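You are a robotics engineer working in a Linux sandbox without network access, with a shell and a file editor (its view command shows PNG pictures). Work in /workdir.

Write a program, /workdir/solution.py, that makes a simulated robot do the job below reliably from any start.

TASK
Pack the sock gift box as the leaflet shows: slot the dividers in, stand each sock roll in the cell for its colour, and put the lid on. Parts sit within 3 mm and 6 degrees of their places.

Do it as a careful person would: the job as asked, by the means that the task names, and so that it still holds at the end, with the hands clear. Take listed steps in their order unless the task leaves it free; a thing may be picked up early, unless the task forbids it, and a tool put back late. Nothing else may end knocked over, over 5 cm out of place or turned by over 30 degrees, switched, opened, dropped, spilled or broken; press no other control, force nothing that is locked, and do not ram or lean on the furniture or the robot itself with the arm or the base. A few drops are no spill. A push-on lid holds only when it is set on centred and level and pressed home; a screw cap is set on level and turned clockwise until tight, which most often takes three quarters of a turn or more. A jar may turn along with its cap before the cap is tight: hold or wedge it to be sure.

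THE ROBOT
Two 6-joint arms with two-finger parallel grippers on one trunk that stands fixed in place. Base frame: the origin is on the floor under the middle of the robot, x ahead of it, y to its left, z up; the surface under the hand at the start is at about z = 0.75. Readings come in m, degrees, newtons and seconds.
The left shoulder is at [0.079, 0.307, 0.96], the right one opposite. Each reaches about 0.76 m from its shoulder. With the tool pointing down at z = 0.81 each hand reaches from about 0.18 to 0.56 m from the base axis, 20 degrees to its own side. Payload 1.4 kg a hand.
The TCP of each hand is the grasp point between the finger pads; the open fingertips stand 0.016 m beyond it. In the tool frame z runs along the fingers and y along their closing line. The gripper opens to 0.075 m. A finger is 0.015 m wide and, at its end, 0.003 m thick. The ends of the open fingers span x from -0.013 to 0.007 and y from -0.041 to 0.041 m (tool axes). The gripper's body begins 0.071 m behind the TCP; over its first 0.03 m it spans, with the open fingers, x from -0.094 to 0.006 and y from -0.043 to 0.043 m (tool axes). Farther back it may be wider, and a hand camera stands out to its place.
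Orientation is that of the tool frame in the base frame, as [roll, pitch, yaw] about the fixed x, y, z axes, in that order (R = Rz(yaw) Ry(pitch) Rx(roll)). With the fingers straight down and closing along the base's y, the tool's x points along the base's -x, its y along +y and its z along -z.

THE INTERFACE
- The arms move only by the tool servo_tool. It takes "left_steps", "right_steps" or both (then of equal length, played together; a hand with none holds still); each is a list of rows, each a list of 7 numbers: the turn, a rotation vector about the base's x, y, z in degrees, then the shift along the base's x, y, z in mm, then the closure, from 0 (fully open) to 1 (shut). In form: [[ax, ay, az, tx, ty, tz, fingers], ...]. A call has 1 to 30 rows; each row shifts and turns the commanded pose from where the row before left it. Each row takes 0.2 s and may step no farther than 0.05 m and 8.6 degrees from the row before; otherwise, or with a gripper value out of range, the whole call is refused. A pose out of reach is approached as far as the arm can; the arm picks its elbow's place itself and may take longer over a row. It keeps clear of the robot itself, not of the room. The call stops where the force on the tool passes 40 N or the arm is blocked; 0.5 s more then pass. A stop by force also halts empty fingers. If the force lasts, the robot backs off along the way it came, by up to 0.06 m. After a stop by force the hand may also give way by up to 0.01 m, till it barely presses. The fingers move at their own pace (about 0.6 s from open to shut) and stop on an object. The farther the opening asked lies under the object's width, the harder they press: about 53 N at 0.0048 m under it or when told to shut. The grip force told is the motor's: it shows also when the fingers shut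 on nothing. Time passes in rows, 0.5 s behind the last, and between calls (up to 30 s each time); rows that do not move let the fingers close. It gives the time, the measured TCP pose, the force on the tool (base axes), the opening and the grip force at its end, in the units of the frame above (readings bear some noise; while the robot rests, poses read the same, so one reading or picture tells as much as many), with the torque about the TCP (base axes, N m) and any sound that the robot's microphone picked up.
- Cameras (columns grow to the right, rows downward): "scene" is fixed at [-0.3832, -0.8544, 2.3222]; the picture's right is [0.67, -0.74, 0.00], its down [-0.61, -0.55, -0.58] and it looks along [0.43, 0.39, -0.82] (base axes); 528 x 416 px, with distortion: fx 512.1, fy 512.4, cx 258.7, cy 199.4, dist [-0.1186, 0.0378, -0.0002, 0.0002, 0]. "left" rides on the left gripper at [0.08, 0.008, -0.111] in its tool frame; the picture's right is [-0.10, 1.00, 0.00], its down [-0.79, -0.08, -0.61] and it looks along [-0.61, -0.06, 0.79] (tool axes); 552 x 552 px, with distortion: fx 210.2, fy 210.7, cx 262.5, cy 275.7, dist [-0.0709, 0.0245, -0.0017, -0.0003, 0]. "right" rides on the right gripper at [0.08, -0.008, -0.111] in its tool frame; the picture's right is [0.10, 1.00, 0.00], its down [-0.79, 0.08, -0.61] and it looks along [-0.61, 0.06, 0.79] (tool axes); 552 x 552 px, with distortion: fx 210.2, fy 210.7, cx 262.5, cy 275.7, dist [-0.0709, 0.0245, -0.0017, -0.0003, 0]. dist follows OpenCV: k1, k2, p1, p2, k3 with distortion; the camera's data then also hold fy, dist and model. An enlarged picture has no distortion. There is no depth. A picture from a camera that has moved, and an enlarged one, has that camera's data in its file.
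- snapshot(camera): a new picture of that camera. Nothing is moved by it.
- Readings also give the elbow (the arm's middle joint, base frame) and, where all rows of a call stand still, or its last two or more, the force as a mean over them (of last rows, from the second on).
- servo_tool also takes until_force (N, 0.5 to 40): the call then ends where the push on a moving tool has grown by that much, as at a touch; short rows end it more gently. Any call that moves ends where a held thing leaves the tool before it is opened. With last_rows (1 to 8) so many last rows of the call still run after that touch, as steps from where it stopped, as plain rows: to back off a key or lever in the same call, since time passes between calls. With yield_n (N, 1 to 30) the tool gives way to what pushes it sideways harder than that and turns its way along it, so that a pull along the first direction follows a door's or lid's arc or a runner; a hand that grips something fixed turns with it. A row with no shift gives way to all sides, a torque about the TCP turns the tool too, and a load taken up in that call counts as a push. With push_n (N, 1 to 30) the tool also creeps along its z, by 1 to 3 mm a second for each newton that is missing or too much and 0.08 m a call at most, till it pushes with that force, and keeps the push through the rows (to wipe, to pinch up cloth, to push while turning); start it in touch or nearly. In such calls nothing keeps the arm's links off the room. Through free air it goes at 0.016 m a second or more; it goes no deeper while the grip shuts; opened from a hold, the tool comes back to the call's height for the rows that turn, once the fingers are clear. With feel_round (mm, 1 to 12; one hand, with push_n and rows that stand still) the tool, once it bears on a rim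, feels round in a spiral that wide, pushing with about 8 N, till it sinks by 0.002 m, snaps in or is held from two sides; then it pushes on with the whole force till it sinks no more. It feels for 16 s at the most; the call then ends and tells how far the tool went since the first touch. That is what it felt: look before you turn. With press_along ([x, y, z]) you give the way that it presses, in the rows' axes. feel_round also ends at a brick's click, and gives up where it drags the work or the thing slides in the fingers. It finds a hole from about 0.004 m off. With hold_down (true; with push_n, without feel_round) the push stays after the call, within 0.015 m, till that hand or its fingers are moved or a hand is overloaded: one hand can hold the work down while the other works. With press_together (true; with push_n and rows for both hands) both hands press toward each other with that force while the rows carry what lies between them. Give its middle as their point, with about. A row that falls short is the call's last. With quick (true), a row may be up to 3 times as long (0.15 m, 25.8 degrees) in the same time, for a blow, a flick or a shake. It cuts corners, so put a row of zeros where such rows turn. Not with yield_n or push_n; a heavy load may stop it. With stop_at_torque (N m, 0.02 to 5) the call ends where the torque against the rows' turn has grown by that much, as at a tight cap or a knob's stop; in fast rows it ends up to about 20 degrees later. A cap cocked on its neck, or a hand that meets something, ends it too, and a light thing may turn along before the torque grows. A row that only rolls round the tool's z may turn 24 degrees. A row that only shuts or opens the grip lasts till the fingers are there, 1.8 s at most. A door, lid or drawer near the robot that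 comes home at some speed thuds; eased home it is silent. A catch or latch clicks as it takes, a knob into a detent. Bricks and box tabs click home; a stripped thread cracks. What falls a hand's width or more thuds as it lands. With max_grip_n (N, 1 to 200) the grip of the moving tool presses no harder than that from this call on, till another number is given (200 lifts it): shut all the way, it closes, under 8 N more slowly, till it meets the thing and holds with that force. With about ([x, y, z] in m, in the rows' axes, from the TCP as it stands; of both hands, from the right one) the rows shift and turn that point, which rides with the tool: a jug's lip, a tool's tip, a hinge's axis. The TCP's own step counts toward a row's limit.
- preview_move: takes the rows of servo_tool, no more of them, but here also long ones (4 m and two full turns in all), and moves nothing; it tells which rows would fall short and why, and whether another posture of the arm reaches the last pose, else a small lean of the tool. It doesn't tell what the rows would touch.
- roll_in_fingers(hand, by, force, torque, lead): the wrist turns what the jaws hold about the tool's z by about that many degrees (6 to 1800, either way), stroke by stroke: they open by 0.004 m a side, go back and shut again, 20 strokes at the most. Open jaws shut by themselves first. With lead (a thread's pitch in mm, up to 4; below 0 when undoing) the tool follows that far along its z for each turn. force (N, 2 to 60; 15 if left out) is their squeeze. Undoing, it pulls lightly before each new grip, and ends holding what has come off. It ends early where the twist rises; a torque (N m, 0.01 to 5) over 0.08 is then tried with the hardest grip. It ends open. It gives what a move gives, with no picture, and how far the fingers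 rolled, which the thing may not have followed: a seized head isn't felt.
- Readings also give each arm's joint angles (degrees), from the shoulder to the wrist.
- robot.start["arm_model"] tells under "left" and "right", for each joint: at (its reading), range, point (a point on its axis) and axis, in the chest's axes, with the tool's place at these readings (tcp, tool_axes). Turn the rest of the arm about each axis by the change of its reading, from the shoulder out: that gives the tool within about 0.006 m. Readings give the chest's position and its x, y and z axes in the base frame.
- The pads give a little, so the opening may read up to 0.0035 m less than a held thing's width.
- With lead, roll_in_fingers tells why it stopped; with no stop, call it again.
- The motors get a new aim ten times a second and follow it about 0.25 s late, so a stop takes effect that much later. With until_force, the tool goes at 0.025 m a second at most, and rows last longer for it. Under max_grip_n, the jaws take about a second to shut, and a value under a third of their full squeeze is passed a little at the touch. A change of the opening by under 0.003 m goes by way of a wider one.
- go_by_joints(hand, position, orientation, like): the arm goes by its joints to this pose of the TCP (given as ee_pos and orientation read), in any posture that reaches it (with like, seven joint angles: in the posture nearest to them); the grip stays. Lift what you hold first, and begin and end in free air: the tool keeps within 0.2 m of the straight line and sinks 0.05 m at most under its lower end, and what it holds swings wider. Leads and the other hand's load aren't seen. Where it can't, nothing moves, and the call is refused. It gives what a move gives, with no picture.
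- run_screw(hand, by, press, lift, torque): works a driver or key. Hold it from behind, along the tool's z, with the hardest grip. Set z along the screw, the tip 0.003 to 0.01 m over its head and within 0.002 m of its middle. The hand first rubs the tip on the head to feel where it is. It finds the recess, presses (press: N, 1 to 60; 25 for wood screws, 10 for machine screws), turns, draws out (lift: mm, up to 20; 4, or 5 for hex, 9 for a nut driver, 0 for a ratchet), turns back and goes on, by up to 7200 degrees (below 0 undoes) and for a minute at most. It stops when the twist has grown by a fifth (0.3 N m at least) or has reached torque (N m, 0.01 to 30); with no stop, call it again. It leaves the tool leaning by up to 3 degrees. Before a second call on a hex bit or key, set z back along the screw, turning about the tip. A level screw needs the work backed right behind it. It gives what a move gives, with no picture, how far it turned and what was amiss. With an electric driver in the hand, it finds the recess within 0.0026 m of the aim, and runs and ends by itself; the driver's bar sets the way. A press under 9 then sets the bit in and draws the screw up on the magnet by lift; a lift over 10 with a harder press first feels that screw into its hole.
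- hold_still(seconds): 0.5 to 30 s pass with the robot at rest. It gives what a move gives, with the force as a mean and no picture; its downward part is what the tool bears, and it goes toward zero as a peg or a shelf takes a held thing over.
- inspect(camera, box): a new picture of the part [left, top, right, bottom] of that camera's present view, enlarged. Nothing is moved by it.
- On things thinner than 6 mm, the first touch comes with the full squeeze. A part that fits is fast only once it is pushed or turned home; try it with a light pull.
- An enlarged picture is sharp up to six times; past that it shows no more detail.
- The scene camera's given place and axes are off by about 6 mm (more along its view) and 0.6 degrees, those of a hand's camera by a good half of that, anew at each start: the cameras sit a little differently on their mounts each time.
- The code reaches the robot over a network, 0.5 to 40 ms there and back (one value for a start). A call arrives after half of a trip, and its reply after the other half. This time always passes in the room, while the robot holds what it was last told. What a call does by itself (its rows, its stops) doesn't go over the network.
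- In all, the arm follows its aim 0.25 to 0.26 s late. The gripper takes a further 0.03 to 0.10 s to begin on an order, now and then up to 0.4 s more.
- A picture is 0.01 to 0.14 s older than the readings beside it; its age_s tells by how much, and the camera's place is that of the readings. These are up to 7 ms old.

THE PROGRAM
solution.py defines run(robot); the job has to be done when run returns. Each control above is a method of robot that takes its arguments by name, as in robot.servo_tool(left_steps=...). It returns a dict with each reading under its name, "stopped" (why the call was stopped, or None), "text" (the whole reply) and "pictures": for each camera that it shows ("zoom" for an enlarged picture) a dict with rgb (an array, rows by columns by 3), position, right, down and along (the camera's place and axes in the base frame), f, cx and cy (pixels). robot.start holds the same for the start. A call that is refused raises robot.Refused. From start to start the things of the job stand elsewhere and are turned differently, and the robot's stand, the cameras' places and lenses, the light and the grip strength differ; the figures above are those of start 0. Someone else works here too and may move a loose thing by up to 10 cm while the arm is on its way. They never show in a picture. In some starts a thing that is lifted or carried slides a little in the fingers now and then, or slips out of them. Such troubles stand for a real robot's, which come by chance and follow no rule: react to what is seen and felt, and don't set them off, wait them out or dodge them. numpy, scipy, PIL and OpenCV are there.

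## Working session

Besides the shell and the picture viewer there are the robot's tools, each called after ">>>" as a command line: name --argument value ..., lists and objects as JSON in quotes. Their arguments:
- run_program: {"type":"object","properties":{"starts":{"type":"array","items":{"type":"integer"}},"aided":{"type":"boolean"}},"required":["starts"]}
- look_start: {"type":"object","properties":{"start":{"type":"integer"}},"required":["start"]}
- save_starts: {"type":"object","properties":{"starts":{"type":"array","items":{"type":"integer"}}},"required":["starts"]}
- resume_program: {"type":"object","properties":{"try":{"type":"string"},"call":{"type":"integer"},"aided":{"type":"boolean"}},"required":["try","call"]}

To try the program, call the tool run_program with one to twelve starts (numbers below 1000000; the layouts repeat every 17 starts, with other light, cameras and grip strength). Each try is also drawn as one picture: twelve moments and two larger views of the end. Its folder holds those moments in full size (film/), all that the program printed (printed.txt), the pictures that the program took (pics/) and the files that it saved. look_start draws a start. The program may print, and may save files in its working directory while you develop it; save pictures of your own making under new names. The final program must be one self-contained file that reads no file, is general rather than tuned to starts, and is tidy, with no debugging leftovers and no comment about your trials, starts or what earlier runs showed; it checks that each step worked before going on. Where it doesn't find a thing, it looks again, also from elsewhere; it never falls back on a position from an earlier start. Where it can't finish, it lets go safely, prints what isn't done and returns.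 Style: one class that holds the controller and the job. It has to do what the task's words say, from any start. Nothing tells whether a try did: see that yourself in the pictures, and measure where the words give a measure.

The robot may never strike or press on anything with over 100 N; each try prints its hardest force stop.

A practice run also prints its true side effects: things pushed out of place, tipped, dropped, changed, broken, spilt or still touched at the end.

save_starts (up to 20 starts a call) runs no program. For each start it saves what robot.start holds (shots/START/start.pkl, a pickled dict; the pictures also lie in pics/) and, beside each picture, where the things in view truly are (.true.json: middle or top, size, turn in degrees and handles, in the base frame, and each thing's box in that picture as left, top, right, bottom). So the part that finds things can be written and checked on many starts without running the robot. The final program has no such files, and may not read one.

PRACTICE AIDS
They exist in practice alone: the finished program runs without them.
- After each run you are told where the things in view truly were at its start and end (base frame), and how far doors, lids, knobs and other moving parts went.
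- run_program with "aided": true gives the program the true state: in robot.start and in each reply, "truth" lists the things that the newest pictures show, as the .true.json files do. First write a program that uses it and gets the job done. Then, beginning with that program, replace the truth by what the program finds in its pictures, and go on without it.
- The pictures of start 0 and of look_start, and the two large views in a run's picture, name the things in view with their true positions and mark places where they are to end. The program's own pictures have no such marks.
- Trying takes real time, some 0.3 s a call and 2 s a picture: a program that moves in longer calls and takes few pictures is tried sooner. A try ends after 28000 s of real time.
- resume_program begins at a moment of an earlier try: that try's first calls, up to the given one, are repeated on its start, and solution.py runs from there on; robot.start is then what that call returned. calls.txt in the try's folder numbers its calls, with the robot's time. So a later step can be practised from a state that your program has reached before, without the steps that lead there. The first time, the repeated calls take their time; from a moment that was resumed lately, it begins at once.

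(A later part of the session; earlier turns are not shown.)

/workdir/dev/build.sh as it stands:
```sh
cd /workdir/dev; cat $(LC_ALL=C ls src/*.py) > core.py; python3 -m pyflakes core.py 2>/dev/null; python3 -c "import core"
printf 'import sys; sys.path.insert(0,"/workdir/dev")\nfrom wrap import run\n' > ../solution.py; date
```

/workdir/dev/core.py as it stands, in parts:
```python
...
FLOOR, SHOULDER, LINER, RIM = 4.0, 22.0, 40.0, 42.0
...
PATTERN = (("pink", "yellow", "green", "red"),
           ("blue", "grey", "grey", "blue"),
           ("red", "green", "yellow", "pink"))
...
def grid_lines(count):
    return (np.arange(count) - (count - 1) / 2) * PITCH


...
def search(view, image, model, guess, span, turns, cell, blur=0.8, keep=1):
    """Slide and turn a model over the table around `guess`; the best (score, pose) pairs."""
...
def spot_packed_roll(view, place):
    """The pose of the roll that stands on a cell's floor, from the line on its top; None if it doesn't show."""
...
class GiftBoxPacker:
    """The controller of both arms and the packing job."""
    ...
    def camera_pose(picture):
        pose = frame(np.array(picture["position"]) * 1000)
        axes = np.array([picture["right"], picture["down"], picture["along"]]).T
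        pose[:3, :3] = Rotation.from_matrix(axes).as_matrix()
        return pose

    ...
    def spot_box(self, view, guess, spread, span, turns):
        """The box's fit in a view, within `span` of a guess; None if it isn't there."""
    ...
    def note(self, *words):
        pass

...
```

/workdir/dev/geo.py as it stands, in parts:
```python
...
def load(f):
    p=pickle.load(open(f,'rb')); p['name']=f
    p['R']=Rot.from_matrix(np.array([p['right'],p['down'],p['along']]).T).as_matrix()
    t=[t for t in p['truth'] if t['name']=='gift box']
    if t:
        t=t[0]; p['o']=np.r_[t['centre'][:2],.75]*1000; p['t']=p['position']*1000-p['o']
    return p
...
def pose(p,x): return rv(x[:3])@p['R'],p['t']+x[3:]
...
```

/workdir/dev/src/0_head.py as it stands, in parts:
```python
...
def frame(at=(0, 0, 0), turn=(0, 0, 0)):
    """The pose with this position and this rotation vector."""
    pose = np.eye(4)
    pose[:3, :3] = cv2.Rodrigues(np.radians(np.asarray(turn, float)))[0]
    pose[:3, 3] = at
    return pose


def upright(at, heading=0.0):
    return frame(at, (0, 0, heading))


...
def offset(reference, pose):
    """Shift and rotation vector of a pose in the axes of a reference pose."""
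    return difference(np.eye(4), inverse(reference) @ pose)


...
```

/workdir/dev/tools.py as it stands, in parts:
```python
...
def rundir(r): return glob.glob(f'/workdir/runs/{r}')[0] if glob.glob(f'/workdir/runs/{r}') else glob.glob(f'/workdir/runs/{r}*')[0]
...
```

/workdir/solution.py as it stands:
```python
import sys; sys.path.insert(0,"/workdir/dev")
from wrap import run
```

```bash
cd /workdir/dev; cat > final.py <<'E'
"""core.py without the development notes -> ../solution.py"""
import ast
src=open('/workdir/dev/core.py').read(); L=src.split('\n'); drop=set()
for n in ast.walk(ast.parse(src)):
    if isinstance(n,ast.Expr) and isinstance(n.value,ast.Call) and getattr(n.value.func,'attr','')=='note': drop|=set(range(n.lineno-1,n.end_lineno))
    if isinstance(n,ast.FunctionDef) and n.name=='note': drop|=set(range(n.lineno-1,n.end_lineno+1))
out='\n'.join(l for i,l in enumerate(L) if i not in drop)
ast.parse(out); assert 'note(' not in out
open('/workdir/solution.py','w').write(out); print(len(out.split('\n')),'lines; longest',max(map(len,out.split('\n'))))
E
python3 final.py; cd ..; python3 -c "import solution"; python3 -m pyflakes solution.py
grep -h " held " runs/019_*/log.txt | awk 'NF>=9' | python3 -c "
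import sys,re,numpy as np
R=[]
for l in sys.stdin:
    m=re.search(r'\[(.*)\] (\S+) (\S+)',l)
    if m and float(m[3])>30: R.append([*map(float,m[1].split()),float(m[2]),float(m[3])])
R=np.array(R); print(len(R)); print(R.min(0)); print(R.max(0))"
```

```text
1692 lines; longest 119
306
[-2.7  -0.9  -3.1  -1.3  -0.9   0.    0.82 40.  ]
[ 2.6  0.5  3.3  0.5  1.   0.   1.  40.9]
python3.13: No module named pyflakes
```

>>> run_program --starts '[1001,1002,1003,1004,1005,1006,1007,1008,1009,1010,1011,1012]'

```text
start 1001: the program ran to its end; ended at 846 s after 869 calls; force stops 0; side effects: none; picture: runs/020_start1001/film.png
truly, at the start (base frame, m): gift box middle [0.34, -0.1, 0.771], turned -90.0 degrees; long divider middle [0.39, -0.415, 0.772], turned -90.0 degrees; long divider middle [0.43, -0.415, 0.772], turned -90.0 degrees; short divider middle [0.27, -0.415, 0.772], turned -90.0 degrees; short divider middle [0.31, -0.415, 0.772], turned -90.0 degrees; short divider middle [0.35, -0.415, 0.772], turned -90.0 degrees; pink sock roll middle [0.408, 0.451, 0.776], turned -94.0 degrees; yellow sock roll middle [0.279, 0.181, 0.78], turned -53.0 degrees; green sock roll middle [0.588, 0.06, 0.776], turned -13.0 degrees; red sock roll middle [0.294, 0.385, 0.776], turned -3.0 degrees; blue sock roll middle [0.35, 0.249, 0.78], turned 58.0 degrees; grey sock roll middle [0.381, 0.384, 0.776], turned 76.0 degrees; grey sock roll middle [0.279, 0.113, 0.78], turned 132.0 degrees; blue sock roll middle [0.421, 0.317, 0.78], turned 169.0 degrees; red sock roll middle [0.279, 0.249, 0.78], turned -154.0 degrees; green sock roll middle [0.35, 0.181, 0.78], turned -117.0 degrees
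truly, at the end (base frame, m): gift box middle [0.341, -0.093, 0.771], turned -91.0 degrees; long divider middle [0.367, -0.093, 0.772], turned 89.0 degrees; long divider middle [0.316, -0.093, 0.772], turned 89.0 degrees; short divider middle [0.341, -0.093, 0.772], turned -1.0 degrees; short divider middle [0.342, -0.042, 0.772], turned -1.0 degrees; short divider middle [0.341, -0.144, 0.772], turned -1.0 degrees; pink sock roll middle [0.393, -0.016, 0.78], turned -171.0 degrees; yellow sock roll middle [0.289, -0.118, 0.78], turned -80.0 degrees; green sock roll middle [0.29, -0.067, 0.78], turned -35.0 degrees; red sock roll middle [0.289, -0.014, 0.78], turned -117.0 degrees; blue sock roll middle [0.342, -0.014, 0.78], turned 20.0 degrees; grey sock roll middle [0.34, -0.118, 0.78], turned 15.0 degrees; grey sock roll middle [0.341, -0.067, 0.78], turned 109.0 degrees; blue sock roll middle [0.34, -0.169, 0.78], turned 130.0 degrees; red sock roll middle [0.392, -0.17, 0.78], turned -161.0 degrees; green sock roll middle [0.393, -0.12, 0.78], turned -147.0 degrees
The gift box is packed and closed.

start 1002: the program ran to its end; ended at 836 s after 874 calls; force stops 0; side effects: none; picture: runs/020_start1002/film.png
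truly, at the start (base frame, m): gift box middle [0.34, -0.05, 0.771], turned -90.0 degrees; long divider middle [0.39, -0.365, 0.772], turned -90.0 degrees; long divider middle [0.43, -0.365, 0.772], turned -90.0 degrees; short divider middle [0.27, -0.365, 0.772], turned -90.0 degrees; short divider middle [0.31, -0.365, 0.772], turned -90.0 degrees; short divider middle [0.35, -0.365, 0.772], turned -90.0 degrees; pink sock roll middle [0.35, 0.163, 0.78], turned -90.0 degrees; yellow sock roll middle [0.267, 0.267, 0.781], turned -82.0 degrees; green sock roll middle [0.421, 0.299, 0.78], turned -16.0 degrees; red sock roll middle [0.327, 0.467, 0.776], turned -39.0 degrees; blue sock roll middle [0.418, 0.432, 0.776], turned -164.0 degrees; grey sock roll middle [0.546, 0.103, 0.776], turned 35.0 degrees; grey sock roll middle [0.279, 0.163, 0.78], turned 132.0 degrees; blue sock roll middle [0.421, 0.367, 0.78], turned 169.0 degrees; red sock roll middle [0.242, 0.438, 0.776], turned 30.0 degrees; green sock roll middle [0.35, 0.231, 0.78], turned -117.0 degrees
truly, at the end (base frame, m): gift box middle [0.343, -0.05, 0.771], turned -91.0 degrees; long divider middle [0.368, -0.05, 0.772], turned 89.0 degrees; long divider middle [0.317, -0.05, 0.772], turned 89.0 degrees; short divider middle [0.343, -0.05, 0.772], turned -1.0 degrees; short divider middle [0.343, 0.001, 0.772], turned -1.0 degrees; short divider middle [0.342, -0.101, 0.772], turned -1.0 degrees; pink sock roll middle [0.395, 0.027, 0.78], turned -115.0 degrees; yellow sock roll middle [0.291, -0.075, 0.78], turned -86.0 degrees; green sock roll middle [0.393, -0.076, 0.78], turned -63.0 degrees; red sock roll middle [0.394, -0.128, 0.78], turned -122.0 degrees; blue sock roll middle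 [0.343, 0.028, 0.78], turned 133.0 degrees; grey sock roll middle [0.343, -0.076, 0.78], turned 5.0 degrees; grey sock roll middle [0.343, -0.025, 0.78], turned 124.0 degrees; blue sock roll middle [0.342, -0.127, 0.78], turned 112.0 degrees; red sock roll middle [0.292, 0.028, 0.78], turned -47.0 degrees; green sock roll middle [0.291, -0.024, 0.78], turned -147.0 degrees
The gift box is packed and closed.

start 1003: the program ran to its end; ended at 816 s after 846 calls; force stops 0; side effects: none; picture: runs/020_start1003/film.png
truly, at the start (base frame, m): gift box middle [0.39, -0.2, 0.771], turned -90.0 degrees; long divider middle [0.44, -0.515, 0.772], turned -90.0 degrees; long divider middle [0.48, -0.515, 0.772], turned -90.0 degrees; short divider middle [0.32, -0.515, 0.772], turned -90.0 degrees; short divider middle [0.36, -0.515, 0.772], turned -90.0 degrees; short divider middle [0.4, -0.515, 0.772], turned -90.0 degrees; pink sock roll middle [0.421, 0.015, 0.78], turned -78.0 degrees; yellow sock roll middle [0.368, 0.284, 0.776], turned -113.0 degrees; green sock roll middle [0.462, 0.163, 0.78], turned -4.0 degrees; red sock roll middle [0.288, 0.323, 0.776], turned 135.0 degrees; blue sock roll middle [0.341, 0.144, 0.78], turned -80.0 degrees; grey sock roll middle [0.326, 0.067, 0.78], turned -171.0 degrees; grey sock roll middle [0.28, 0.005, 0.776], turned -35.0 degrees; blue sock roll middle [0.636, -0.021, 0.776], turned 119.0 degrees; red sock roll middle [0.451, 0.346, 0.776], turned -157.0 degrees; green sock roll middle [0.407, 0.082, 0.78], turned -105.0 degrees
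truly, at the end (base frame, m): gift box middle [0.39, -0.203, 0.771], turned -91.0 degrees; long divider middle [0.415, -0.203, 0.772], turned 89.0 degrees; long divider middle [0.364, -0.203, 0.772], turned 89.0 degrees; short divider middle [0.389, -0.254, 0.772], turned -1.0 degrees; short divider middle [0.39, -0.203, 0.772], turned -1.0 degrees; short divider middle [0.391, -0.152, 0.772], turned -1.0 degrees; pink sock roll middle [0.338, -0.279, 0.78], turned -115.0 degrees; yellow sock roll middle [0.441, -0.178, 0.78], turned -163.0 degrees; green sock roll middle [0.339, -0.177, 0.78], turned -36.0 degrees; red sock roll middle [0.44, -0.28, 0.78], turned 69.0 degrees; blue sock roll middle [0.39, -0.28, 0.78], turned -133.0 degrees; grey sock roll middle [0.39, -0.228, 0.78], turned -178.0 degrees; grey sock roll middle [0.39, -0.178, 0.78], turned -47.0 degrees; blue sock roll middle [0.39, -0.126, 0.78], turned 95.0 degrees; red sock roll middle [0.339, -0.125, 0.78], turned 148.0 degrees; green sock roll middle [0.44, -0.229, 0.78], turned -107.0 degrees
The gift box is packed and closed.

start 1004: the program ran to its end; ended at 833 s after 827 calls; force stops 0; side effects: none; picture: runs/020_start1004/film.png
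truly, at the start (base frame, m): gift box middle [0.39, -0.2, 0.771], turned -90.0 degrees; long divider middle [0.44, -0.515, 0.772], turned -90.0 degrees; long divider middle [0.48, -0.515, 0.772], turned -90.0 degrees; short divider middle [0.32, -0.515, 0.772], turned -90.0 degrees; short divider middle [0.36, -0.515, 0.772], turned -90.0 degrees; short divider middle [0.4, -0.515, 0.772], turned -90.0 degrees; pink sock roll middle [0.606, 0.011, 0.776], turned -111.0 degrees; yellow sock roll middle [0.321, 0.084, 0.78], turned -56.0 degrees; green sock roll middle [0.481, 0.189, 0.78], turned 97.0 degrees; red sock roll middle [0.328, 0.22, 0.78], turned 18.0 degrees; blue sock roll middle [0.396, 0.149, 0.78], turned 55.0 degrees; grey sock roll middle [0.46, 0.009, 0.78], turned 92.0 degrees; grey sock roll middle [0.302, -0.041, 0.776], turned 165.0 degrees; blue sock roll middle [0.362, 0.356, 0.776], turned 152.0 degrees; red sock roll middle [0.459, 0.313, 0.776], turned 144.0 degrees; green sock roll middle [0.392, 0.081, 0.78], turned -120.0 degrees
truly, at the end (base frame, m): gift box middle [0.391, -0.203, 0.771], turned -91.0 degrees; long divider middle [0.417, -0.203, 0.772], turned 89.0 degrees; long divider middle [0.366, -0.203, 0.772], turned 89.0 degrees; short divider middle [0.391, -0.254, 0.772], turned -1.0 degrees; short divider middle [0.392, -0.152, 0.772], turned 0.0 degrees; short divider middle [0.392, -0.203, 0.772], turned -1.0 degrees; pink sock roll middle [0.443, -0.126, 0.78], turned -131.0 degrees; yellow sock roll middle [0.341, -0.228, 0.78], turned -56.0 degrees; green sock roll middle [0.34, -0.176, 0.78], turned 62.0 degrees; red sock roll middle [0.442, -0.281, 0.78], turned -43.0 degrees; blue sock roll middle [0.391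, -0.28, 0.78], turned 4.0 degrees; grey sock roll middle [0.391, -0.228, 0.78], turned 80.0 degrees; grey sock roll middle [0.392, -0.177, 0.78], turned 158.0 degrees; blue sock roll middle [0.392, -0.125, 0.78], turned 96.0 degrees; red sock roll middle [0.341, -0.126, 0.78], turned 93.0 degrees; green sock roll middle [0.441, -0.23, 0.78], turned -124.0 degrees
The gift box is packed and closed.

start 1005: the program ran to its end; ended at 919 s after 902 calls; force stops 0; side effects: none; picture: runs/020_start1005/film.png
truly, at the start (base frame, m): gift box middle [0.49, -0.1, 0.771], turned -90.0 degrees; long divider middle [0.54, -0.415, 0.772], turned -90.0 degrees; long divider middle [0.58, -0.415, 0.772], turned -90.0 degrees; short divider middle [0.42, -0.415, 0.772], turned -90.0 degrees; short divider middle [0.46, -0.415, 0.772], turned -90.0 degrees; short divider middle [0.5, -0.415, 0.772], turned -90.0 degrees; pink sock roll middle [0.5, 0.113, 0.78], turned -90.0 degrees; yellow sock roll middle [0.434, 0.423, 0.776], turned -87.0 degrees; green sock roll middle [0.571, 0.249, 0.78], turned -16.0 degrees; red sock roll middle [0.417, 0.287, 0.781], turned -157.0 degrees; blue sock roll middle [0.5, 0.249, 0.78], turned 58.0 degrees; grey sock roll middle [0.743, 0.061, 0.776], turned -64.0 degrees; grey sock roll middle [0.429, 0.113, 0.78], turned 132.0 degrees; blue sock roll middle [0.571, 0.317, 0.78], turned 169.0 degrees; red sock roll middle [0.552, 0.388, 0.776], turned -56.0 degrees; green sock roll middle [0.5, 0.181, 0.78], turned -117.0 degrees
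truly, at the end (base frame, m): gift box middle [0.489, -0.1, 0.771], turned -90.0 degrees; long divider middle [0.464, -0.099, 0.772], turned 90.0 degrees; long divider middle [0.515, -0.1, 0.772], turned 90.0 degrees; short divider middle [0.489, -0.1, 0.772], turned 0.0 degrees; short divider middle [0.49, -0.049, 0.772], turned -180.0 degrees; short divider middle [0.489, -0.151, 0.772], turned 0.0 degrees; pink sock roll middle [0.54, -0.022, 0.78], turned -111.0 degrees; yellow sock roll middle [0.438, -0.125, 0.78], turned -152.0 degrees; green sock roll middle [0.54, -0.125, 0.78], turned -51.0 degrees; red sock roll middle [0.54, -0.177, 0.78], turned 145.0 degrees; blue sock roll middle [0.486, -0.021, 0.78], turned 29.0 degrees; grey sock roll middle [0.489, -0.073, 0.78], turned -86.0 degrees; grey sock roll middle [0.489, -0.125, 0.78], turned 113.0 degrees; blue sock roll middle [0.489, -0.177, 0.78], turned 120.0 degrees; red sock roll middle [0.438, -0.022, 0.78], turned -105.0 degrees; green sock roll middle [0.438, -0.073, 0.78], turned -146.0 degrees
The gift box is packed and closed.

start 1006: the program ran to its end; ended at 794 s after 807 calls; force stops 0; side effects: none; picture: runs/020_start1006/film.png
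truly, at the start (base frame, m): gift box middle [0.49, -0.05, 0.771], turned -90.0 degrees; long divider middle [0.54, -0.365, 0.772], turned -90.0 degrees; long divider middle [0.58, -0.365, 0.772], turned -90.0 degrees; short divider middle [0.42, -0.365, 0.772], turned -90.0 degrees; short divider middle [0.46, -0.365, 0.772], turned -90.0 degrees; short divider middle [0.5, -0.365, 0.772], turned -90.0 degrees; pink sock roll middle [0.521, 0.165, 0.78], turned -78.0 degrees; yellow sock roll middle [0.438, 0.217, 0.78], turned -41.0 degrees; green sock roll middle [0.567, 0.291, 0.78], turned 19.0 degrees; red sock roll middle [0.424, 0.436, 0.776], turned -72.0 degrees; blue sock roll middle [0.493, 0.298, 0.78], turned 70.0 degrees; grey sock roll middle [0.591, 0.18, 0.78], turned 107.0 degrees; grey sock roll middle [0.376, 0.121, 0.776], turned 105.0 degrees; blue sock roll middle [0.548, 0.379, 0.78], turned -179.0 degrees; red sock roll middle [0.417, 0.318, 0.78], turned 173.0 degrees; green sock roll middle [0.473, 0.375, 0.781], turned 94.0 degrees
truly, at the end (base frame, m): gift box middle [0.491, -0.05, 0.771], turned -90.0 degrees; long divider middle [0.466, -0.05, 0.772], turned 89.0 degrees; long divider middle [0.517, -0.05, 0.772], turned 89.0 degrees; short divider middle [0.492, -0.05, 0.772], turned 179.0 degrees; short divider middle [0.492, 0.001, 0.772], turned 0.0 degrees; short divider middle [0.491, -0.101, 0.772], turned -1.0 degrees; pink sock roll middle [0.44, -0.126, 0.78], turned -110.0 degrees; yellow sock roll middle [0.543, -0.025, 0.78], turned -73.0 degrees; green sock roll middle [0.542, -0.076, 0.78], turned -29.0 degrees; red sock roll middle [0.44, 0.027, 0.78], turned -139.0 degrees; blue sock roll middle [0.491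, -0.127, 0.78], turned 25.0 degrees; grey sock roll middle [0.492, -0.076, 0.78], turned 80.0 degrees; grey sock roll middle [0.491, -0.024, 0.78], turned 87.0 degrees; blue sock roll middle [0.492, 0.027, 0.78], turned 129.0 degrees; red sock roll middle [0.543, -0.128, 0.78], turned 129.0 degrees; green sock roll middle [0.44, -0.025, 0.78], turned 43.0 degrees
The gift box is packed and closed.

start 1007: the program ran to its end; ended at 771 s after 784 calls; force stops 0; side effects: none; picture: runs/020_start1007/film.png
truly, at the start (base frame, m): gift box middle [0.44, -0.1, 0.771], turned -90.0 degrees; long divider middle [0.49, -0.415, 0.772], turned -90.0 degrees; long divider middle [0.53, -0.415, 0.772], turned -90.0 degrees; short divider middle [0.37, -0.415, 0.772], turned -90.0 degrees; short divider middle [0.41, -0.415, 0.772], turned -90.0 degrees; short divider middle [0.45, -0.415, 0.772], turned -90.0 degrees; pink sock roll middle [0.45, 0.113, 0.78], turned -90.0 degrees; yellow sock roll middle [0.379, 0.181, 0.78], turned -53.0 degrees; green sock roll middle [0.4, 0.389, 0.776], turned -56.0 degrees; red sock roll middle [0.545, 0.384, 0.776], turned 105.0 degrees; blue sock roll middle [0.48, 0.387, 0.776], turned -10.0 degrees; grey sock roll middle [0.652, 0.086, 0.776], turned 79.0 degrees; grey sock roll middle [0.379, 0.113, 0.78], turned 132.0 degrees; blue sock roll middle [0.482, 0.248, 0.78], turned 166.0 degrees; red sock roll middle [0.379, 0.249, 0.78], turned -154.0 degrees; green sock roll middle [0.45, 0.181, 0.78], turned -117.0 degrees
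truly, at the end (base frame, m): gift box middle [0.438, -0.099, 0.771], turned -89.0 degrees; long divider middle [0.464, -0.098, 0.772], turned 91.0 degrees; long divider middle [0.413, -0.099, 0.772], turned 91.0 degrees; short divider middle [0.438, -0.099, 0.772], turned 1.0 degrees; short divider middle [0.438, -0.048, 0.772], turned 1.0 degrees; short divider middle [0.439, -0.15, 0.772], turned 1.0 degrees; pink sock roll middle [0.49, -0.021, 0.78], turned -111.0 degrees; yellow sock roll middle [0.387, -0.125, 0.78], turned -74.0 degrees; green sock roll middle [0.387, -0.074, 0.78], turned -119.0 degrees; red sock roll middle [0.387, -0.022, 0.78], turned 51.0 degrees; blue sock roll middle [0.44, -0.175, 0.78], turned -72.0 degrees; grey sock roll middle [0.438, -0.073, 0.78], turned 55.0 degrees; grey sock roll middle [0.439, -0.124, 0.78], turned 114.0 degrees; blue sock roll middle [0.434, -0.021, 0.78], turned 132.0 degrees; red sock roll middle [0.492, -0.175, 0.78], turned 168.0 degrees; green sock roll middle [0.491, -0.124, 0.78], turned -145.0 degrees
The gift box is packed and closed.

start 1008: the program ran to its end; ended at 793 s after 813 calls; force stops 0; side effects: none; picture: runs/020_start1008/film.png
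truly, at the start (base frame, m): gift box middle [0.39, 0.0, 0.771], turned -90.0 degrees; long divider middle [0.44, -0.315, 0.772], turned -90.0 degrees; long divider middle [0.48, -0.315, 0.772], turned -90.0 degrees; short divider middle [0.32, -0.315, 0.772], turned -90.0 degrees; short divider middle [0.36, -0.315, 0.772], turned -90.0 degrees; short divider middle [0.4, -0.315, 0.772], turned -90.0 degrees; pink sock roll middle [0.578, 0.19, 0.776], turned -35.0 degrees; yellow sock roll middle [0.271, 0.289, 0.776], turned -25.0 degrees; green sock roll middle [0.41, 0.536, 0.776], turned -90.0 degrees; red sock roll middle [0.29, 0.486, 0.776], turned -90.0 degrees; blue sock roll middle [0.4, 0.349, 0.78], turned 58.0 degrees; grey sock roll middle [0.471, 0.213, 0.78], turned 95.0 degrees; grey sock roll middle [0.319, 0.15, 0.776], turned 83.0 degrees; blue sock roll middle [0.471, 0.417, 0.78], turned 169.0 degrees; red sock roll middle [0.485, 0.49, 0.776], turned -71.0 degrees; green sock roll middle [0.327, 0.387, 0.78], turned 10.0 degrees
truly, at the end (base frame, m): gift box middle [0.391, 0.002, 0.771], turned -90.0 degrees; long divider middle [0.366, 0.002, 0.772], turned 90.0 degrees; long divider middle [0.417, 0.002, 0.772], turned 90.0 degrees; short divider middle [0.392, -0.048, 0.772], turned 0.0 degrees; short divider middle [0.392, 0.053, 0.772], turned 180.0 degrees; short divider middle [0.392, 0.003, 0.772], turned 0.0 degrees; pink sock roll middle [0.443, 0.079, 0.78], turned -75.0 degrees; yellow sock roll middle [0.34, -0.023, 0.78], turned -21.0 degrees; green sock roll middle [0.341, 0.028, 0.78], turned -168.0 degrees; red sock roll middle [0.34, 0.079, 0.78], turned 171.0 degrees; blue sock roll middle [0.391, -0.075,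 0.78], turned 11.0 degrees; grey sock roll middle [0.392, -0.023, 0.78], turned 62.0 degrees; grey sock roll middle [0.391, 0.028, 0.78], turned 64.0 degrees; blue sock roll middle [0.392, 0.079, 0.78], turned 108.0 degrees; red sock roll middle [0.442, -0.074, 0.78], turned -141.0 degrees; green sock roll middle [0.443, -0.023, 0.78], turned -59.0 degrees
The gift box is packed and closed.

start 1009: the program ran to its end; ended at 947 s after 899 calls; force stops 0; side effects: none; picture: runs/020_start1009/film.png
truly, at the start (base frame, m): gift box middle [0.49, -0.15, 0.771], turned -90.0 degrees; long divider middle [0.54, -0.465, 0.772], turned -90.0 degrees; long divider middle [0.58, -0.465, 0.772], turned -90.0 degrees; short divider middle [0.42, -0.465, 0.772], turned -90.0 degrees; short divider middle [0.46, -0.465, 0.772], turned -90.0 degrees; short divider middle [0.5, -0.465, 0.772], turned -90.0 degrees; pink sock roll middle [0.584, 0.399, 0.776], turned 176.0 degrees; yellow sock roll middle [0.429, 0.131, 0.78], turned -53.0 degrees; green sock roll middle [0.501, 0.271, 0.78], turned 150.0 degrees; red sock roll middle [0.429, 0.267, 0.78], turned 21.0 degrees; blue sock roll middle [0.5, 0.199, 0.78], turned 58.0 degrees; grey sock roll middle [0.571, 0.063, 0.78], turned 95.0 degrees; grey sock roll middle [0.376, 0.006, 0.776], turned -167.0 degrees; blue sock roll middle [0.484, 0.34, 0.776], turned 149.0 degrees; red sock roll middle [0.729, 0.029, 0.776], turned 47.0 degrees; green sock roll middle [0.5, 0.131, 0.78], turned -117.0 degrees
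truly, at the end (base frame, m): gift box middle [0.49, -0.156, 0.771], turned -90.0 degrees; long divider middle [0.465, -0.156, 0.772], turned 90.0 degrees; long divider middle [0.516, -0.156, 0.772], turned 90.0 degrees; short divider middle [0.49, -0.156, 0.772], turned 0.0 degrees; short divider middle [0.491, -0.105, 0.772], turned 0.0 degrees; short divider middle [0.491, -0.207, 0.772], turned 0.0 degrees; pink sock roll middle [0.542, -0.078, 0.78], turned 127.0 degrees; yellow sock roll middle [0.439, -0.182, 0.78], turned -70.0 degrees; green sock roll middle [0.439, -0.131, 0.78], turned 105.0 degrees; red sock roll middle [0.542, -0.232, 0.78], turned -40.0 degrees; blue sock roll middle [0.49, -0.078, 0.78], turned 43.0 degrees; grey sock roll middle [0.491, -0.181, 0.78], turned 71.0 degrees; grey sock roll middle [0.491, -0.13, 0.78], turned -169.0 degrees; blue sock roll middle [0.491, -0.233, 0.78], turned 114.0 degrees; red sock roll middle [0.438, -0.078, 0.78], turned 23.0 degrees; green sock roll middle [0.542, -0.182, 0.78], turned -113.0 degrees
The gift box is packed and closed.

start 1010: the program ran to its end; ended at 778 s after 813 calls; force stops 0; side effects: none; picture: runs/020_start1010/film.png
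truly, at the start (base frame, m): gift box middle [0.34, 0.0, 0.771], turned -90.0 degrees; long divider middle [0.39, -0.315, 0.772], turned -90.0 degrees; long divider middle [0.43, -0.315, 0.772], turned -90.0 degrees; short divider middle [0.27, -0.315, 0.772], turned -90.0 degrees; short divider middle [0.31, -0.315, 0.772], turned -90.0 degrees; short divider middle [0.35, -0.315, 0.772], turned -90.0 degrees; pink sock roll middle [0.61, 0.164, 0.776], turned -169.0 degrees; yellow sock roll middle [0.219, 0.347, 0.778], turned 61.0 degrees; green sock roll middle [0.361, 0.369, 0.78], turned -4.0 degrees; red sock roll middle [0.387, 0.526, 0.776], turned -139.0 degrees; blue sock roll middle [0.532, 0.154, 0.776], turned 167.0 degrees; grey sock roll middle [0.421, 0.213, 0.78], turned 95.0 degrees; grey sock roll middle [0.279, 0.213, 0.78], turned 132.0 degrees; blue sock roll middle [0.421, 0.417, 0.78], turned 169.0 degrees; red sock roll middle [0.304, 0.349, 0.78], turned 176.0 degrees; green sock roll middle [0.35, 0.281, 0.78], turned -117.0 degrees
truly, at the end (base frame, m): gift box middle [0.34, 0.0, 0.771], turned -90.0 degrees; long divider middle [0.315, 0.0, 0.772], turned 90.0 degrees; long divider middle [0.366, 0.0, 0.772], turned 90.0 degrees; short divider middle [0.34, 0.0, 0.772], turned 0.0 degrees; short divider middle [0.34, 0.051, 0.772], turned 0.0 degrees; short divider middle [0.34, -0.051, 0.772], turned 0.0 degrees; pink sock roll middle [0.391, 0.077, 0.78], turned 161.0 degrees; yellow sock roll middle [0.289, -0.026, 0.78], turned 71.0 degrees; green sock roll middle [0.289, 0.026, 0.78], turned -67.0 degrees; red sock roll middle [0.288, 0.078, 0.78], turned 142.0 degrees; blue sock roll middle [0.339, -0.077, 0.78],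 turned 141.0 degrees; grey sock roll middle [0.34, -0.025, 0.78], turned 59.0 degrees; grey sock roll middle [0.34, 0.026, 0.78], turned 132.0 degrees; blue sock roll middle [0.341, 0.077, 0.78], turned 111.0 degrees; red sock roll middle [0.391, -0.077, 0.78], turned 116.0 degrees; green sock roll middle [0.391, -0.026, 0.78], turned -158.0 degrees
The gift box is packed and closed.

start 1011: the program ran to its end; ended at 829 s after 786 calls; force stops 0; side effects: none; picture: runs/020_start1011/film.png
truly, at the start (base frame, m): gift box middle [0.44, -0.15, 0.771], turned -90.0 degrees; long divider middle [0.49, -0.465, 0.772], turned -90.0 degrees; long divider middle [0.53, -0.465, 0.772], turned -90.0 degrees; short divider middle [0.37, -0.465, 0.772], turned -90.0 degrees; short divider middle [0.41, -0.465, 0.772], turned -90.0 degrees; short divider middle [0.45, -0.465, 0.772], turned -90.0 degrees; pink sock roll middle [0.45, 0.063, 0.78], turned -90.0 degrees; yellow sock roll middle [0.379, 0.131, 0.78], turned -53.0 degrees; green sock roll middle [0.521, 0.199, 0.78], turned -16.0 degrees; red sock roll middle [0.379, 0.267, 0.78], turned 21.0 degrees; blue sock roll middle [0.519, 0.356, 0.776], turned 92.0 degrees; grey sock roll middle [0.701, 0.01, 0.776], turned 2.0 degrees; grey sock roll middle [0.379, 0.063, 0.78], turned 132.0 degrees; blue sock roll middle [0.521, 0.267, 0.78], turned 169.0 degrees; red sock roll middle [0.449, 0.177, 0.78], turned -104.0 degrees; green sock roll middle [0.448, 0.4, 0.776], turned 178.0 degrees
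truly, at the end (base frame, m): gift box middle [0.44, -0.149, 0.771], turned -90.0 degrees; long divider middle [0.466, -0.149, 0.772], turned 90.0 degrees; long divider middle [0.415, -0.149, 0.772], turned 90.0 degrees; short divider middle [0.44, -0.098, 0.772], turned 0.0 degrees; short divider middle [0.441, -0.149, 0.772], turned 0.0 degrees; short divider middle [0.441, -0.2, 0.772], turned 0.0 degrees; pink sock roll middle [0.389, -0.226, 0.78], turned -121.0 degrees; yellow sock roll middle [0.389, -0.174, 0.78], turned -71.0 degrees; green sock roll middle [0.492, -0.175, 0.78], turned -52.0 degrees; red sock roll middle [0.389, -0.072, 0.78], turned -21.0 degrees; blue sock roll middle [0.44, -0.072, 0.78], turned 39.0 degrees; grey sock roll middle [0.44, -0.123, 0.78], turned -22.0 degrees; grey sock roll middle [0.44, -0.175, 0.78], turned 122.0 degrees; blue sock roll middle [0.441, -0.226, 0.78], turned 119.0 degrees; red sock roll middle [0.492, -0.227, 0.78], turned -144.0 degrees; green sock roll middle [0.389, -0.124, 0.78], turned 112.0 degrees
The gift box is packed and closed.

start 1012: the program ran to its end; ended at 910 s after 881 calls; force stops 0; side effects: none; picture: runs/020_start1012/film.png
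truly, at the start (base frame, m): gift box middle [0.44, -0.15, 0.771], turned -90.0 degrees; long divider middle [0.49, -0.465, 0.772], turned -90.0 degrees; long divider middle [0.53, -0.465, 0.772], turned -90.0 degrees; short divider middle [0.37, -0.465, 0.772], turned -90.0 degrees; short divider middle [0.41, -0.465, 0.772], turned -90.0 degrees; short divider middle [0.45, -0.465, 0.772], turned -90.0 degrees; pink sock roll middle [0.45, 0.063, 0.78], turned -90.0 degrees; yellow sock roll middle [0.321, 0.339, 0.776], turned 134.0 degrees; green sock roll middle [0.521, 0.199, 0.78], turned -16.0 degrees; red sock roll middle [0.379, 0.267, 0.78], turned 21.0 degrees; blue sock roll middle [0.45, 0.199, 0.78], turned 58.0 degrees; grey sock roll middle [0.521, 0.063, 0.78], turned 95.0 degrees; grey sock roll middle [0.379, 0.063, 0.78], turned 132.0 degrees; blue sock roll middle [0.498, 0.364, 0.776], turned 30.0 degrees; red sock roll middle [0.379, 0.199, 0.78], turned -154.0 degrees; green sock roll middle [0.642, 0.026, 0.776], turned 62.0 degrees
truly, at the end (base frame, m): gift box middle [0.439, -0.151, 0.771], turned -90.0 degrees; long divider middle [0.464, -0.151, 0.772], turned 90.0 degrees; long divider middle [0.413, -0.151, 0.772], turned 90.0 degrees; short divider middle [0.439, -0.151, 0.772], turned 0.0 degrees; short divider middle [0.439, -0.1, 0.772], turned 0.0 degrees; short divider middle [0.439, -0.202, 0.772], turned 0.0 degrees; pink sock roll middle [0.387, -0.23, 0.78], turned -123.0 degrees; yellow sock roll middle [0.387, -0.176, 0.78], turned 82.0 degrees; green sock roll middle [0.491, -0.177, 0.78], turned -59.0 degrees; red sock roll middle [0.387, -0.074, 0.78], turned -20.0 degrees; blue sock roll middle [0.439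, -0.073, 0.78], turned 27.0 degrees; grey sock roll middle [0.439, -0.126, 0.78], turned 75.0 degrees; grey sock roll middle [0.439, -0.178, 0.78], turned 122.0 degrees; blue sock roll middle [0.437, -0.229, 0.78], turned -20.0 degrees; red sock roll middle [0.489, -0.229, 0.78], turned 157.0 degrees; green sock roll middle [0.386, -0.125, 0.78], turned 36.0 degrees
The gift box is packed and closed.
```

```bash
cd /workdir; cp solution.py dev/solution_v1.py; ls runs/020_start1007; ls runs/020_start1007/pics | tail -90 | grep png | tr '\n' ' '; tail -75 runs/020_start1007/calls.txt | cut -c1-110; cat dev/mont.py
```

```text
calls.txt
film
film.png
pics
printed.txt
solution.py
718_zoom.png 720_zoom.png 722_zoom.png 724_zoom.png 727_zoom.png 728_zoom.png 730_zoom.png 733_zoom.png 746_zoom.png 748_zoom.png 749_zoom.png 751_zoom.png 753_zoom.png 757_zoom.png 759_zoom.png 762_zoom.png 763_zoom.png 766_zoom.png 767_zoom.png 768_zoom.png 769_zoom.png 770_zoom.png 771_zoom.png 772_zoom.png 773_zoom.png 774_zoom.png 775_zoom.png 776_zoom.png 777_zoom.png 778_zoom.png 782_zoom.png 784_zoom.png 787_zoom.png 798_zoom.png 800_zoom.png 801_zoom.png 803_zoom.png 805_zoom.png 807_zoom.png 809_zoom.png 811_zoom.png 813_zoom.png 815_zoom.png 817_zoom.png 833_zoom.png 710 694.5 s inspect
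711 695.5 s servo_tool
712 697.5 s servo_tool
713 697.5 s inspect
714 697.6 s inspect
715 702.6 s servo_tool
716 707.3 s servo_tool
717 707.3 s inspect
718 707.5 s inspect
719 707.5 s inspect
720 707.6 s inspect
721 707.6 s inspect
722 707.7 s inspect
723 707.7 s inspect
724 707.8 s inspect
725 707.8 s inspect
726 707.9 s inspect
727 707.9 s inspect
728 708.0 s inspect
729 708.0 s inspect
730 712.7 s servo_tool
731 716.4 s servo_tool
732 716.4 s inspect
733 722.3 s servo_tool
734 722.3 s inspect
735 723.5 s servo_tool
736 724.6 s servo_tool
737 724.6 s inspect
738 725.9 s servo_tool
739 727.0 s servo_tool
740 728.1 s servo_tool
741 729.1 s servo_tool
742 730.0 s servo_tool
743 730.9 s servo_tool
744 731.8 s servo_tool
745 732.7 s servo_tool
746 734.9 s servo_tool
747 736.4 s servo_tool
748 736.4 s inspect
749 739.2 s servo_tool
750 739.2 s inspect
751 739.3 s inspect
752 740.4 s servo_tool
753 740.4 s inspect
754 741.4 s servo_tool
755 741.4 s inspect
756 742.4 s servo_tool
757 742.4 s inspect
758 743.5 s servo_tool
759 743.5 s inspect
760 744.5 s servo_tool
761 744.5 s inspect
762 745.5 s servo_tool
763 745.5 s inspect
764 746.5 s servo_tool
765 746.5 s inspect
766 747.6 s servo_tool
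767 747.6 s inspect
768 748.6 s servo_tool
769 749.5 s servo_tool
770 750.4 s servo_tool
771 751.4 s servo_tool
772 752.3 s servo_tool
773 753.2 s servo_tool
774 754.1 s servo_tool
775 755.0 s servo_tool
776 756.0 s servo_tool
777 756.9 s servo_tool
778 759.0 s servo_tool
779 760.7 s servo_tool
780 761.8 s servo_tool
781 763.7 s servo_tool
782 763.8 s inspect
783 767.6 s servo_tool
784 771.5 s servo_tool
import sys, cv2, numpy as np
out=sys.argv[1]; cols=int(sys.argv[2]); sc=float(sys.argv[3]); fs=sys.argv[4:]
L=[cv2.imread(f) for f in fs]
h=max(a.shape[0] for a in L); w=max(a.shape[1] for a in L)
P=[]
for a,f in zip(L,fs):
    b=np.zeros((h,w,3),np.uint8); b[:a.shape[0],:a.shape[1]]=a
    b=cv2.resize(b,None,fx=sc,fy=sc,interpolation=cv2.INTER_AREA if sc<1 else cv2.INTER_CUBIC)
    cv2.putText(b,f.split('/')[-1][:-4],(3,12),0,0.45,(0,0,255),1); P.append(b)
while len(P)%cols: P.append(np.zeros_like(P[0]))
cv2.imwrite(out,np.vstack([np.hstack(P[i:i+cols]) for i in range(0,len(P),cols)]))
```

```bash
cd /workdir/runs/020_start1007/pics; rm -f /workdir/dev/a.png; python3 /workdir/dev/mont.py /workdir/dev/a.png 3 0.62 762_zoom.png 766_zoom.png 782_zoom.png 800_zoom.png 817_zoom.png 833_zoom.png; python3 -c "
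import cv2; print(cv2.imread('766_zoom.png').shape)"
```

```text
(552, 552, 3)
```

View /workdir/dev/a.png

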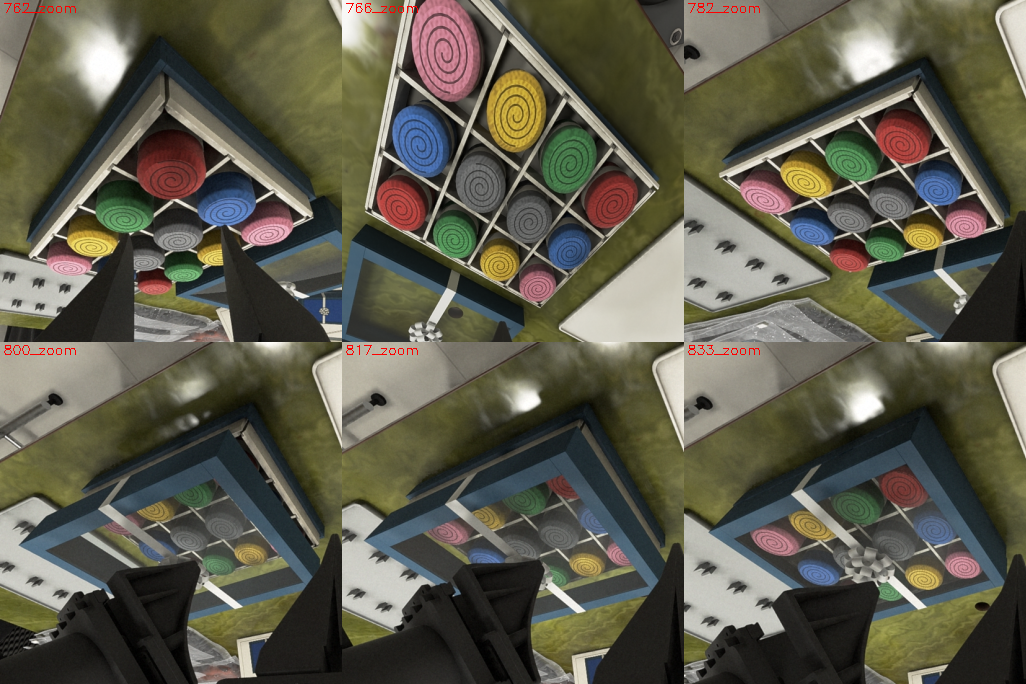

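```bash
cd /workdir/dev; cat ../runs/020_start1007/pics/766_zoom.json | head -c 700; echo; cat tools.py | head -40
```

```text
{"position": [0.3764, -0.1447, 1.0483], "right": [-0.5485, 0.8357, -0.0263], "down": [0.5717, 0.3978, 0.7175], "along": [0.6102, 0.3785, -0.696], "f": 394.5, "cx": 259.6, "cy": 564.2, "age_s": 0.041}
import pickle,glob,os,sys,cv2,numpy as np
from core import *
np.set_printoptions(precision=2,suppress=True,linewidth=200)
def rundir(r): return glob.glob(f'/workdir/runs/{r}')[0] if glob.glob(f'/workdir/runs/{r}') else glob.glob(f'/workdir/runs/{r}*')[0]
def view(r,n):
    D=rundir(r); d=pickle.load(open(f'{D}/v{n:04d}.pkl','rb'))
    ids=sorted(int(os.path.basename(f)[1:5]) for f in glob.glob(D+'/v*.pkl')); zs=sorted(glob.glob(D+'/pics/*_zoom.png'),key=lambda f:int(os.path.basename(f).split('_')[0])); zs=[z for z in zs if '/000_' not in z]
    im=cv2.imread(zs[ids.index(n)])[...,::-1]
    d['raw']=im; d['rgb']=cv2.GaussianBlur(im.astype(np.float32),(0,0),.6); d['usable']=np.unpackbits(d['usable'])[:im.shape[0]*im.shape[1]].reshape(d['shape']); d.pop('id')
    return Record(**d)
def packer(v):
    p=GiftBoxPacker.__new__(GiftBoxPacker); vars(p).update(getattr(v,'self')); return p
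def views(r,by=None):
    for f in sorted(glob.glob(rundir(r)+'/v*.pkl')):
        if by is None or pickle.load(open(f,'rb'))['by'] in by: yield int(f[-8:-4])
def dots(im,px,c=(255,0,0)):
    for u in px: cv2.circle(im,tuple(np.clip(np.rint(u*16),-1e6,1e6).astype(int)),14,c,-1,cv2.LINE_AA,4)
def sheet(L,cols=3,sc=1,out='/workdir/dev/a.png'):
    h=max(a.shape[0] for a in L); w=max(a.shape[1] for a in L); P=[]
    for a in L:
        b=np.zeros((h,w,3),np.uint8); b[:a.shape[0],:a.shape[1]]=a if a.ndim==3 else a[...,None]; P.append(cv2.resize(b,None,fx=sc,fy=sc,interpolation=cv2.INTER_AREA))
    cols=min(cols,len(P))
    while len(P)%cols: P.append(np.zeros_like(P[0]))
    cv2.imwrite(out,np.vstack([np.hstack(P[i:i+cols]) for i in range(0,len(P),cols)])[...,::-1])
if __name__=='__main__':  # tools.py run cols scale n n n : views with their best fits
    r=sys.argv[1]; L=[]
    for n in map(int,sys.argv[4:]):
        v=view(r,n); im=v.raw.copy(); F=[]
        if os.path.exists(f'{rundir(r)}/v{n:04d}.fits'):
            with open(f'{rundir(r)}/v{n:04d}.fits','rb') as f:
                while f.peek(1): F.append(pickle.load(f))
        cv2.drawContours(im,cv2.findContours(v.usable,cv2.RETR_LIST,cv2.CHAIN_APPROX_SIMPLE)[0],-1,(0,120,255),1); txt=f'{n} {v.by}'
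        for k,name in enumerate(sorted({f[0] for f in F}-{'box_outline'})):
            G=sorted([f for f in F if f[0]==name],key=lambda f:-f[2]*f[3])
            for g in (G[:1] if name[:3] in('box','fin','lid') else G): dots(im,g[1],[(255,0,0),(255,0,255),(0,255,255)][k%3])
            txt+=f' {name[:3]} {G[0][2]:.2f}/{G[0][3]}'
        cv2.putText(im,txt,(4,20),0,.65,(0,0,0),4); cv2.putText(im,txt,(4,20),0,.65,(255,255,0),1); L.append(im)
    sheet(L,int(sys.argv[2]),float(sys.argv[3]))
```

```bash
cd /workdir/dev; cat > raw.py <<'E'
"""measure rolls in raw pictures of an unlogged run: raw.py RUN boxx boxy n n .."""
from tools import *
import json
def rawview(r,n):
    f=f'{rundir(r)}/pics/{n:03d}_zoom'; j=json.load(open(f+'.json')); im=cv2.imread(f+'.png')[...,::-1]
    u=np.zeros(im.shape[:2],np.uint8); u[3:-3,3:-3]=1
    return Record(raw=im,rgb=cv2.GaussianBlur(im.astype(np.float32),(0,0),.6),usable=u,pose=GiftBoxPacker.camera_pose(j),focal=j['f'],centre=np.array([j['cx'],j['cy']]))
def full():
    p=GiftBoxPacker.__new__(GiftBoxPacker); p.dividers_in=[(1,l) for l in grid_lines(2)]+[(0,l) for l in grid_lines(3)]
    p.cells=[Record(colour=c, place=upright((x, y, FLOOR))) for row, x in zip(PATTERN, grid_lines(3)[::-1]) for c, y in zip(row, grid_lines(4)[::-1])]
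    p.rolls=[Record(cell=c) for c in p.cells]; return p
if __name__=='__main__':
    p=full()
    for n in map(int,sys.argv[4:]):
        v=rawview(sys.argv[1],n); b=p.spot_box(v,upright((float(sys.argv[2]),float(sys.argv[3]),750)),(15,15,10,4,4,5),40,range(-8,9,2))
        if b is None: print(n,'no box'); continue
        o=[]
        for c in p.cells:
            q=spot_packed_roll(v,b.pose@c.place)
            o.append(c.colour[:3]+('-' if q is None else '(%.1f,%.1f)'%tuple(offset(b.pose@c.place,q@frame((0,0,52)))[:2])))
        print(n,round(b.support,2),*o)
E
python3 raw.py 020_start1007 440 -100 762 766 782; ls ../runs/020_start1005/pics | grep png | tail -48 | tr '\n' ' '; cd ../runs/020_start1007/pics; rm -f /workdir/dev/a.png; python3 /workdir/dev/mont.py /workdir/dev/a.png 6 0.33 76[7-9]_zoom.png 77?_zoom.png
```

```text
762 no box
766 0.99 pin(0.7,0.8) yel(0.3,0.3) gre(1.2,-0.1) red(1.2,-0.4) blu(0.2,0.3) gre(-0.4,-0.2) gre(-0.4,-0.2) blu(0.3,0.1) red(-0.3,0.5) gre(-0.8,-0.4) yel(-0.9,-0.1) pin(0.1,-1.0)
782 0.73 pin(0.1,9.6) yel(0.7,7.9) gre(2.7,5.5) red(3.9,2.5) blu(-0.0,9.3) gre(0.1,7.5) gre(0.8,5.5) blu(2.1,3.0) red(-0.3,9.6) gre(-0.5,7.4) yel(-0.3,5.6) pin(1.1,1.7)
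815_zoom.png 816_zoom.png 818_zoom.png 820_zoom.png 824_zoom.png 826_zoom.png 829_zoom.png 830_zoom.png 832_zoom.png 836_zoom.png 848_zoom.png 850_zoom.png 860_zoom.png 863_zoom.png 871_zoom.png 873_zoom.png 874_zoom.png 876_zoom.png 878_zoom.png 882_zoom.png 884_zoom.png 886_zoom.png 888_zoom.png 891_zoom.png 892_zoom.png 896_zoom.png 897_zoom.png 898_zoom.png 899_zoom.png 900_zoom.png 901_zoom.png 902_zoom.png 903_zoom.png 904_zoom.png 905_zoom.png 906_zoom.png 907_zoom.png 908_zoom.png 911_zoom.png 913_zoom.png 917_zoom.png 929_zoom.png 931_zoom.png 932_zoom.png 934_zoom.png 936_zoom.png 938_zoom.png 954_zoom.png 
```

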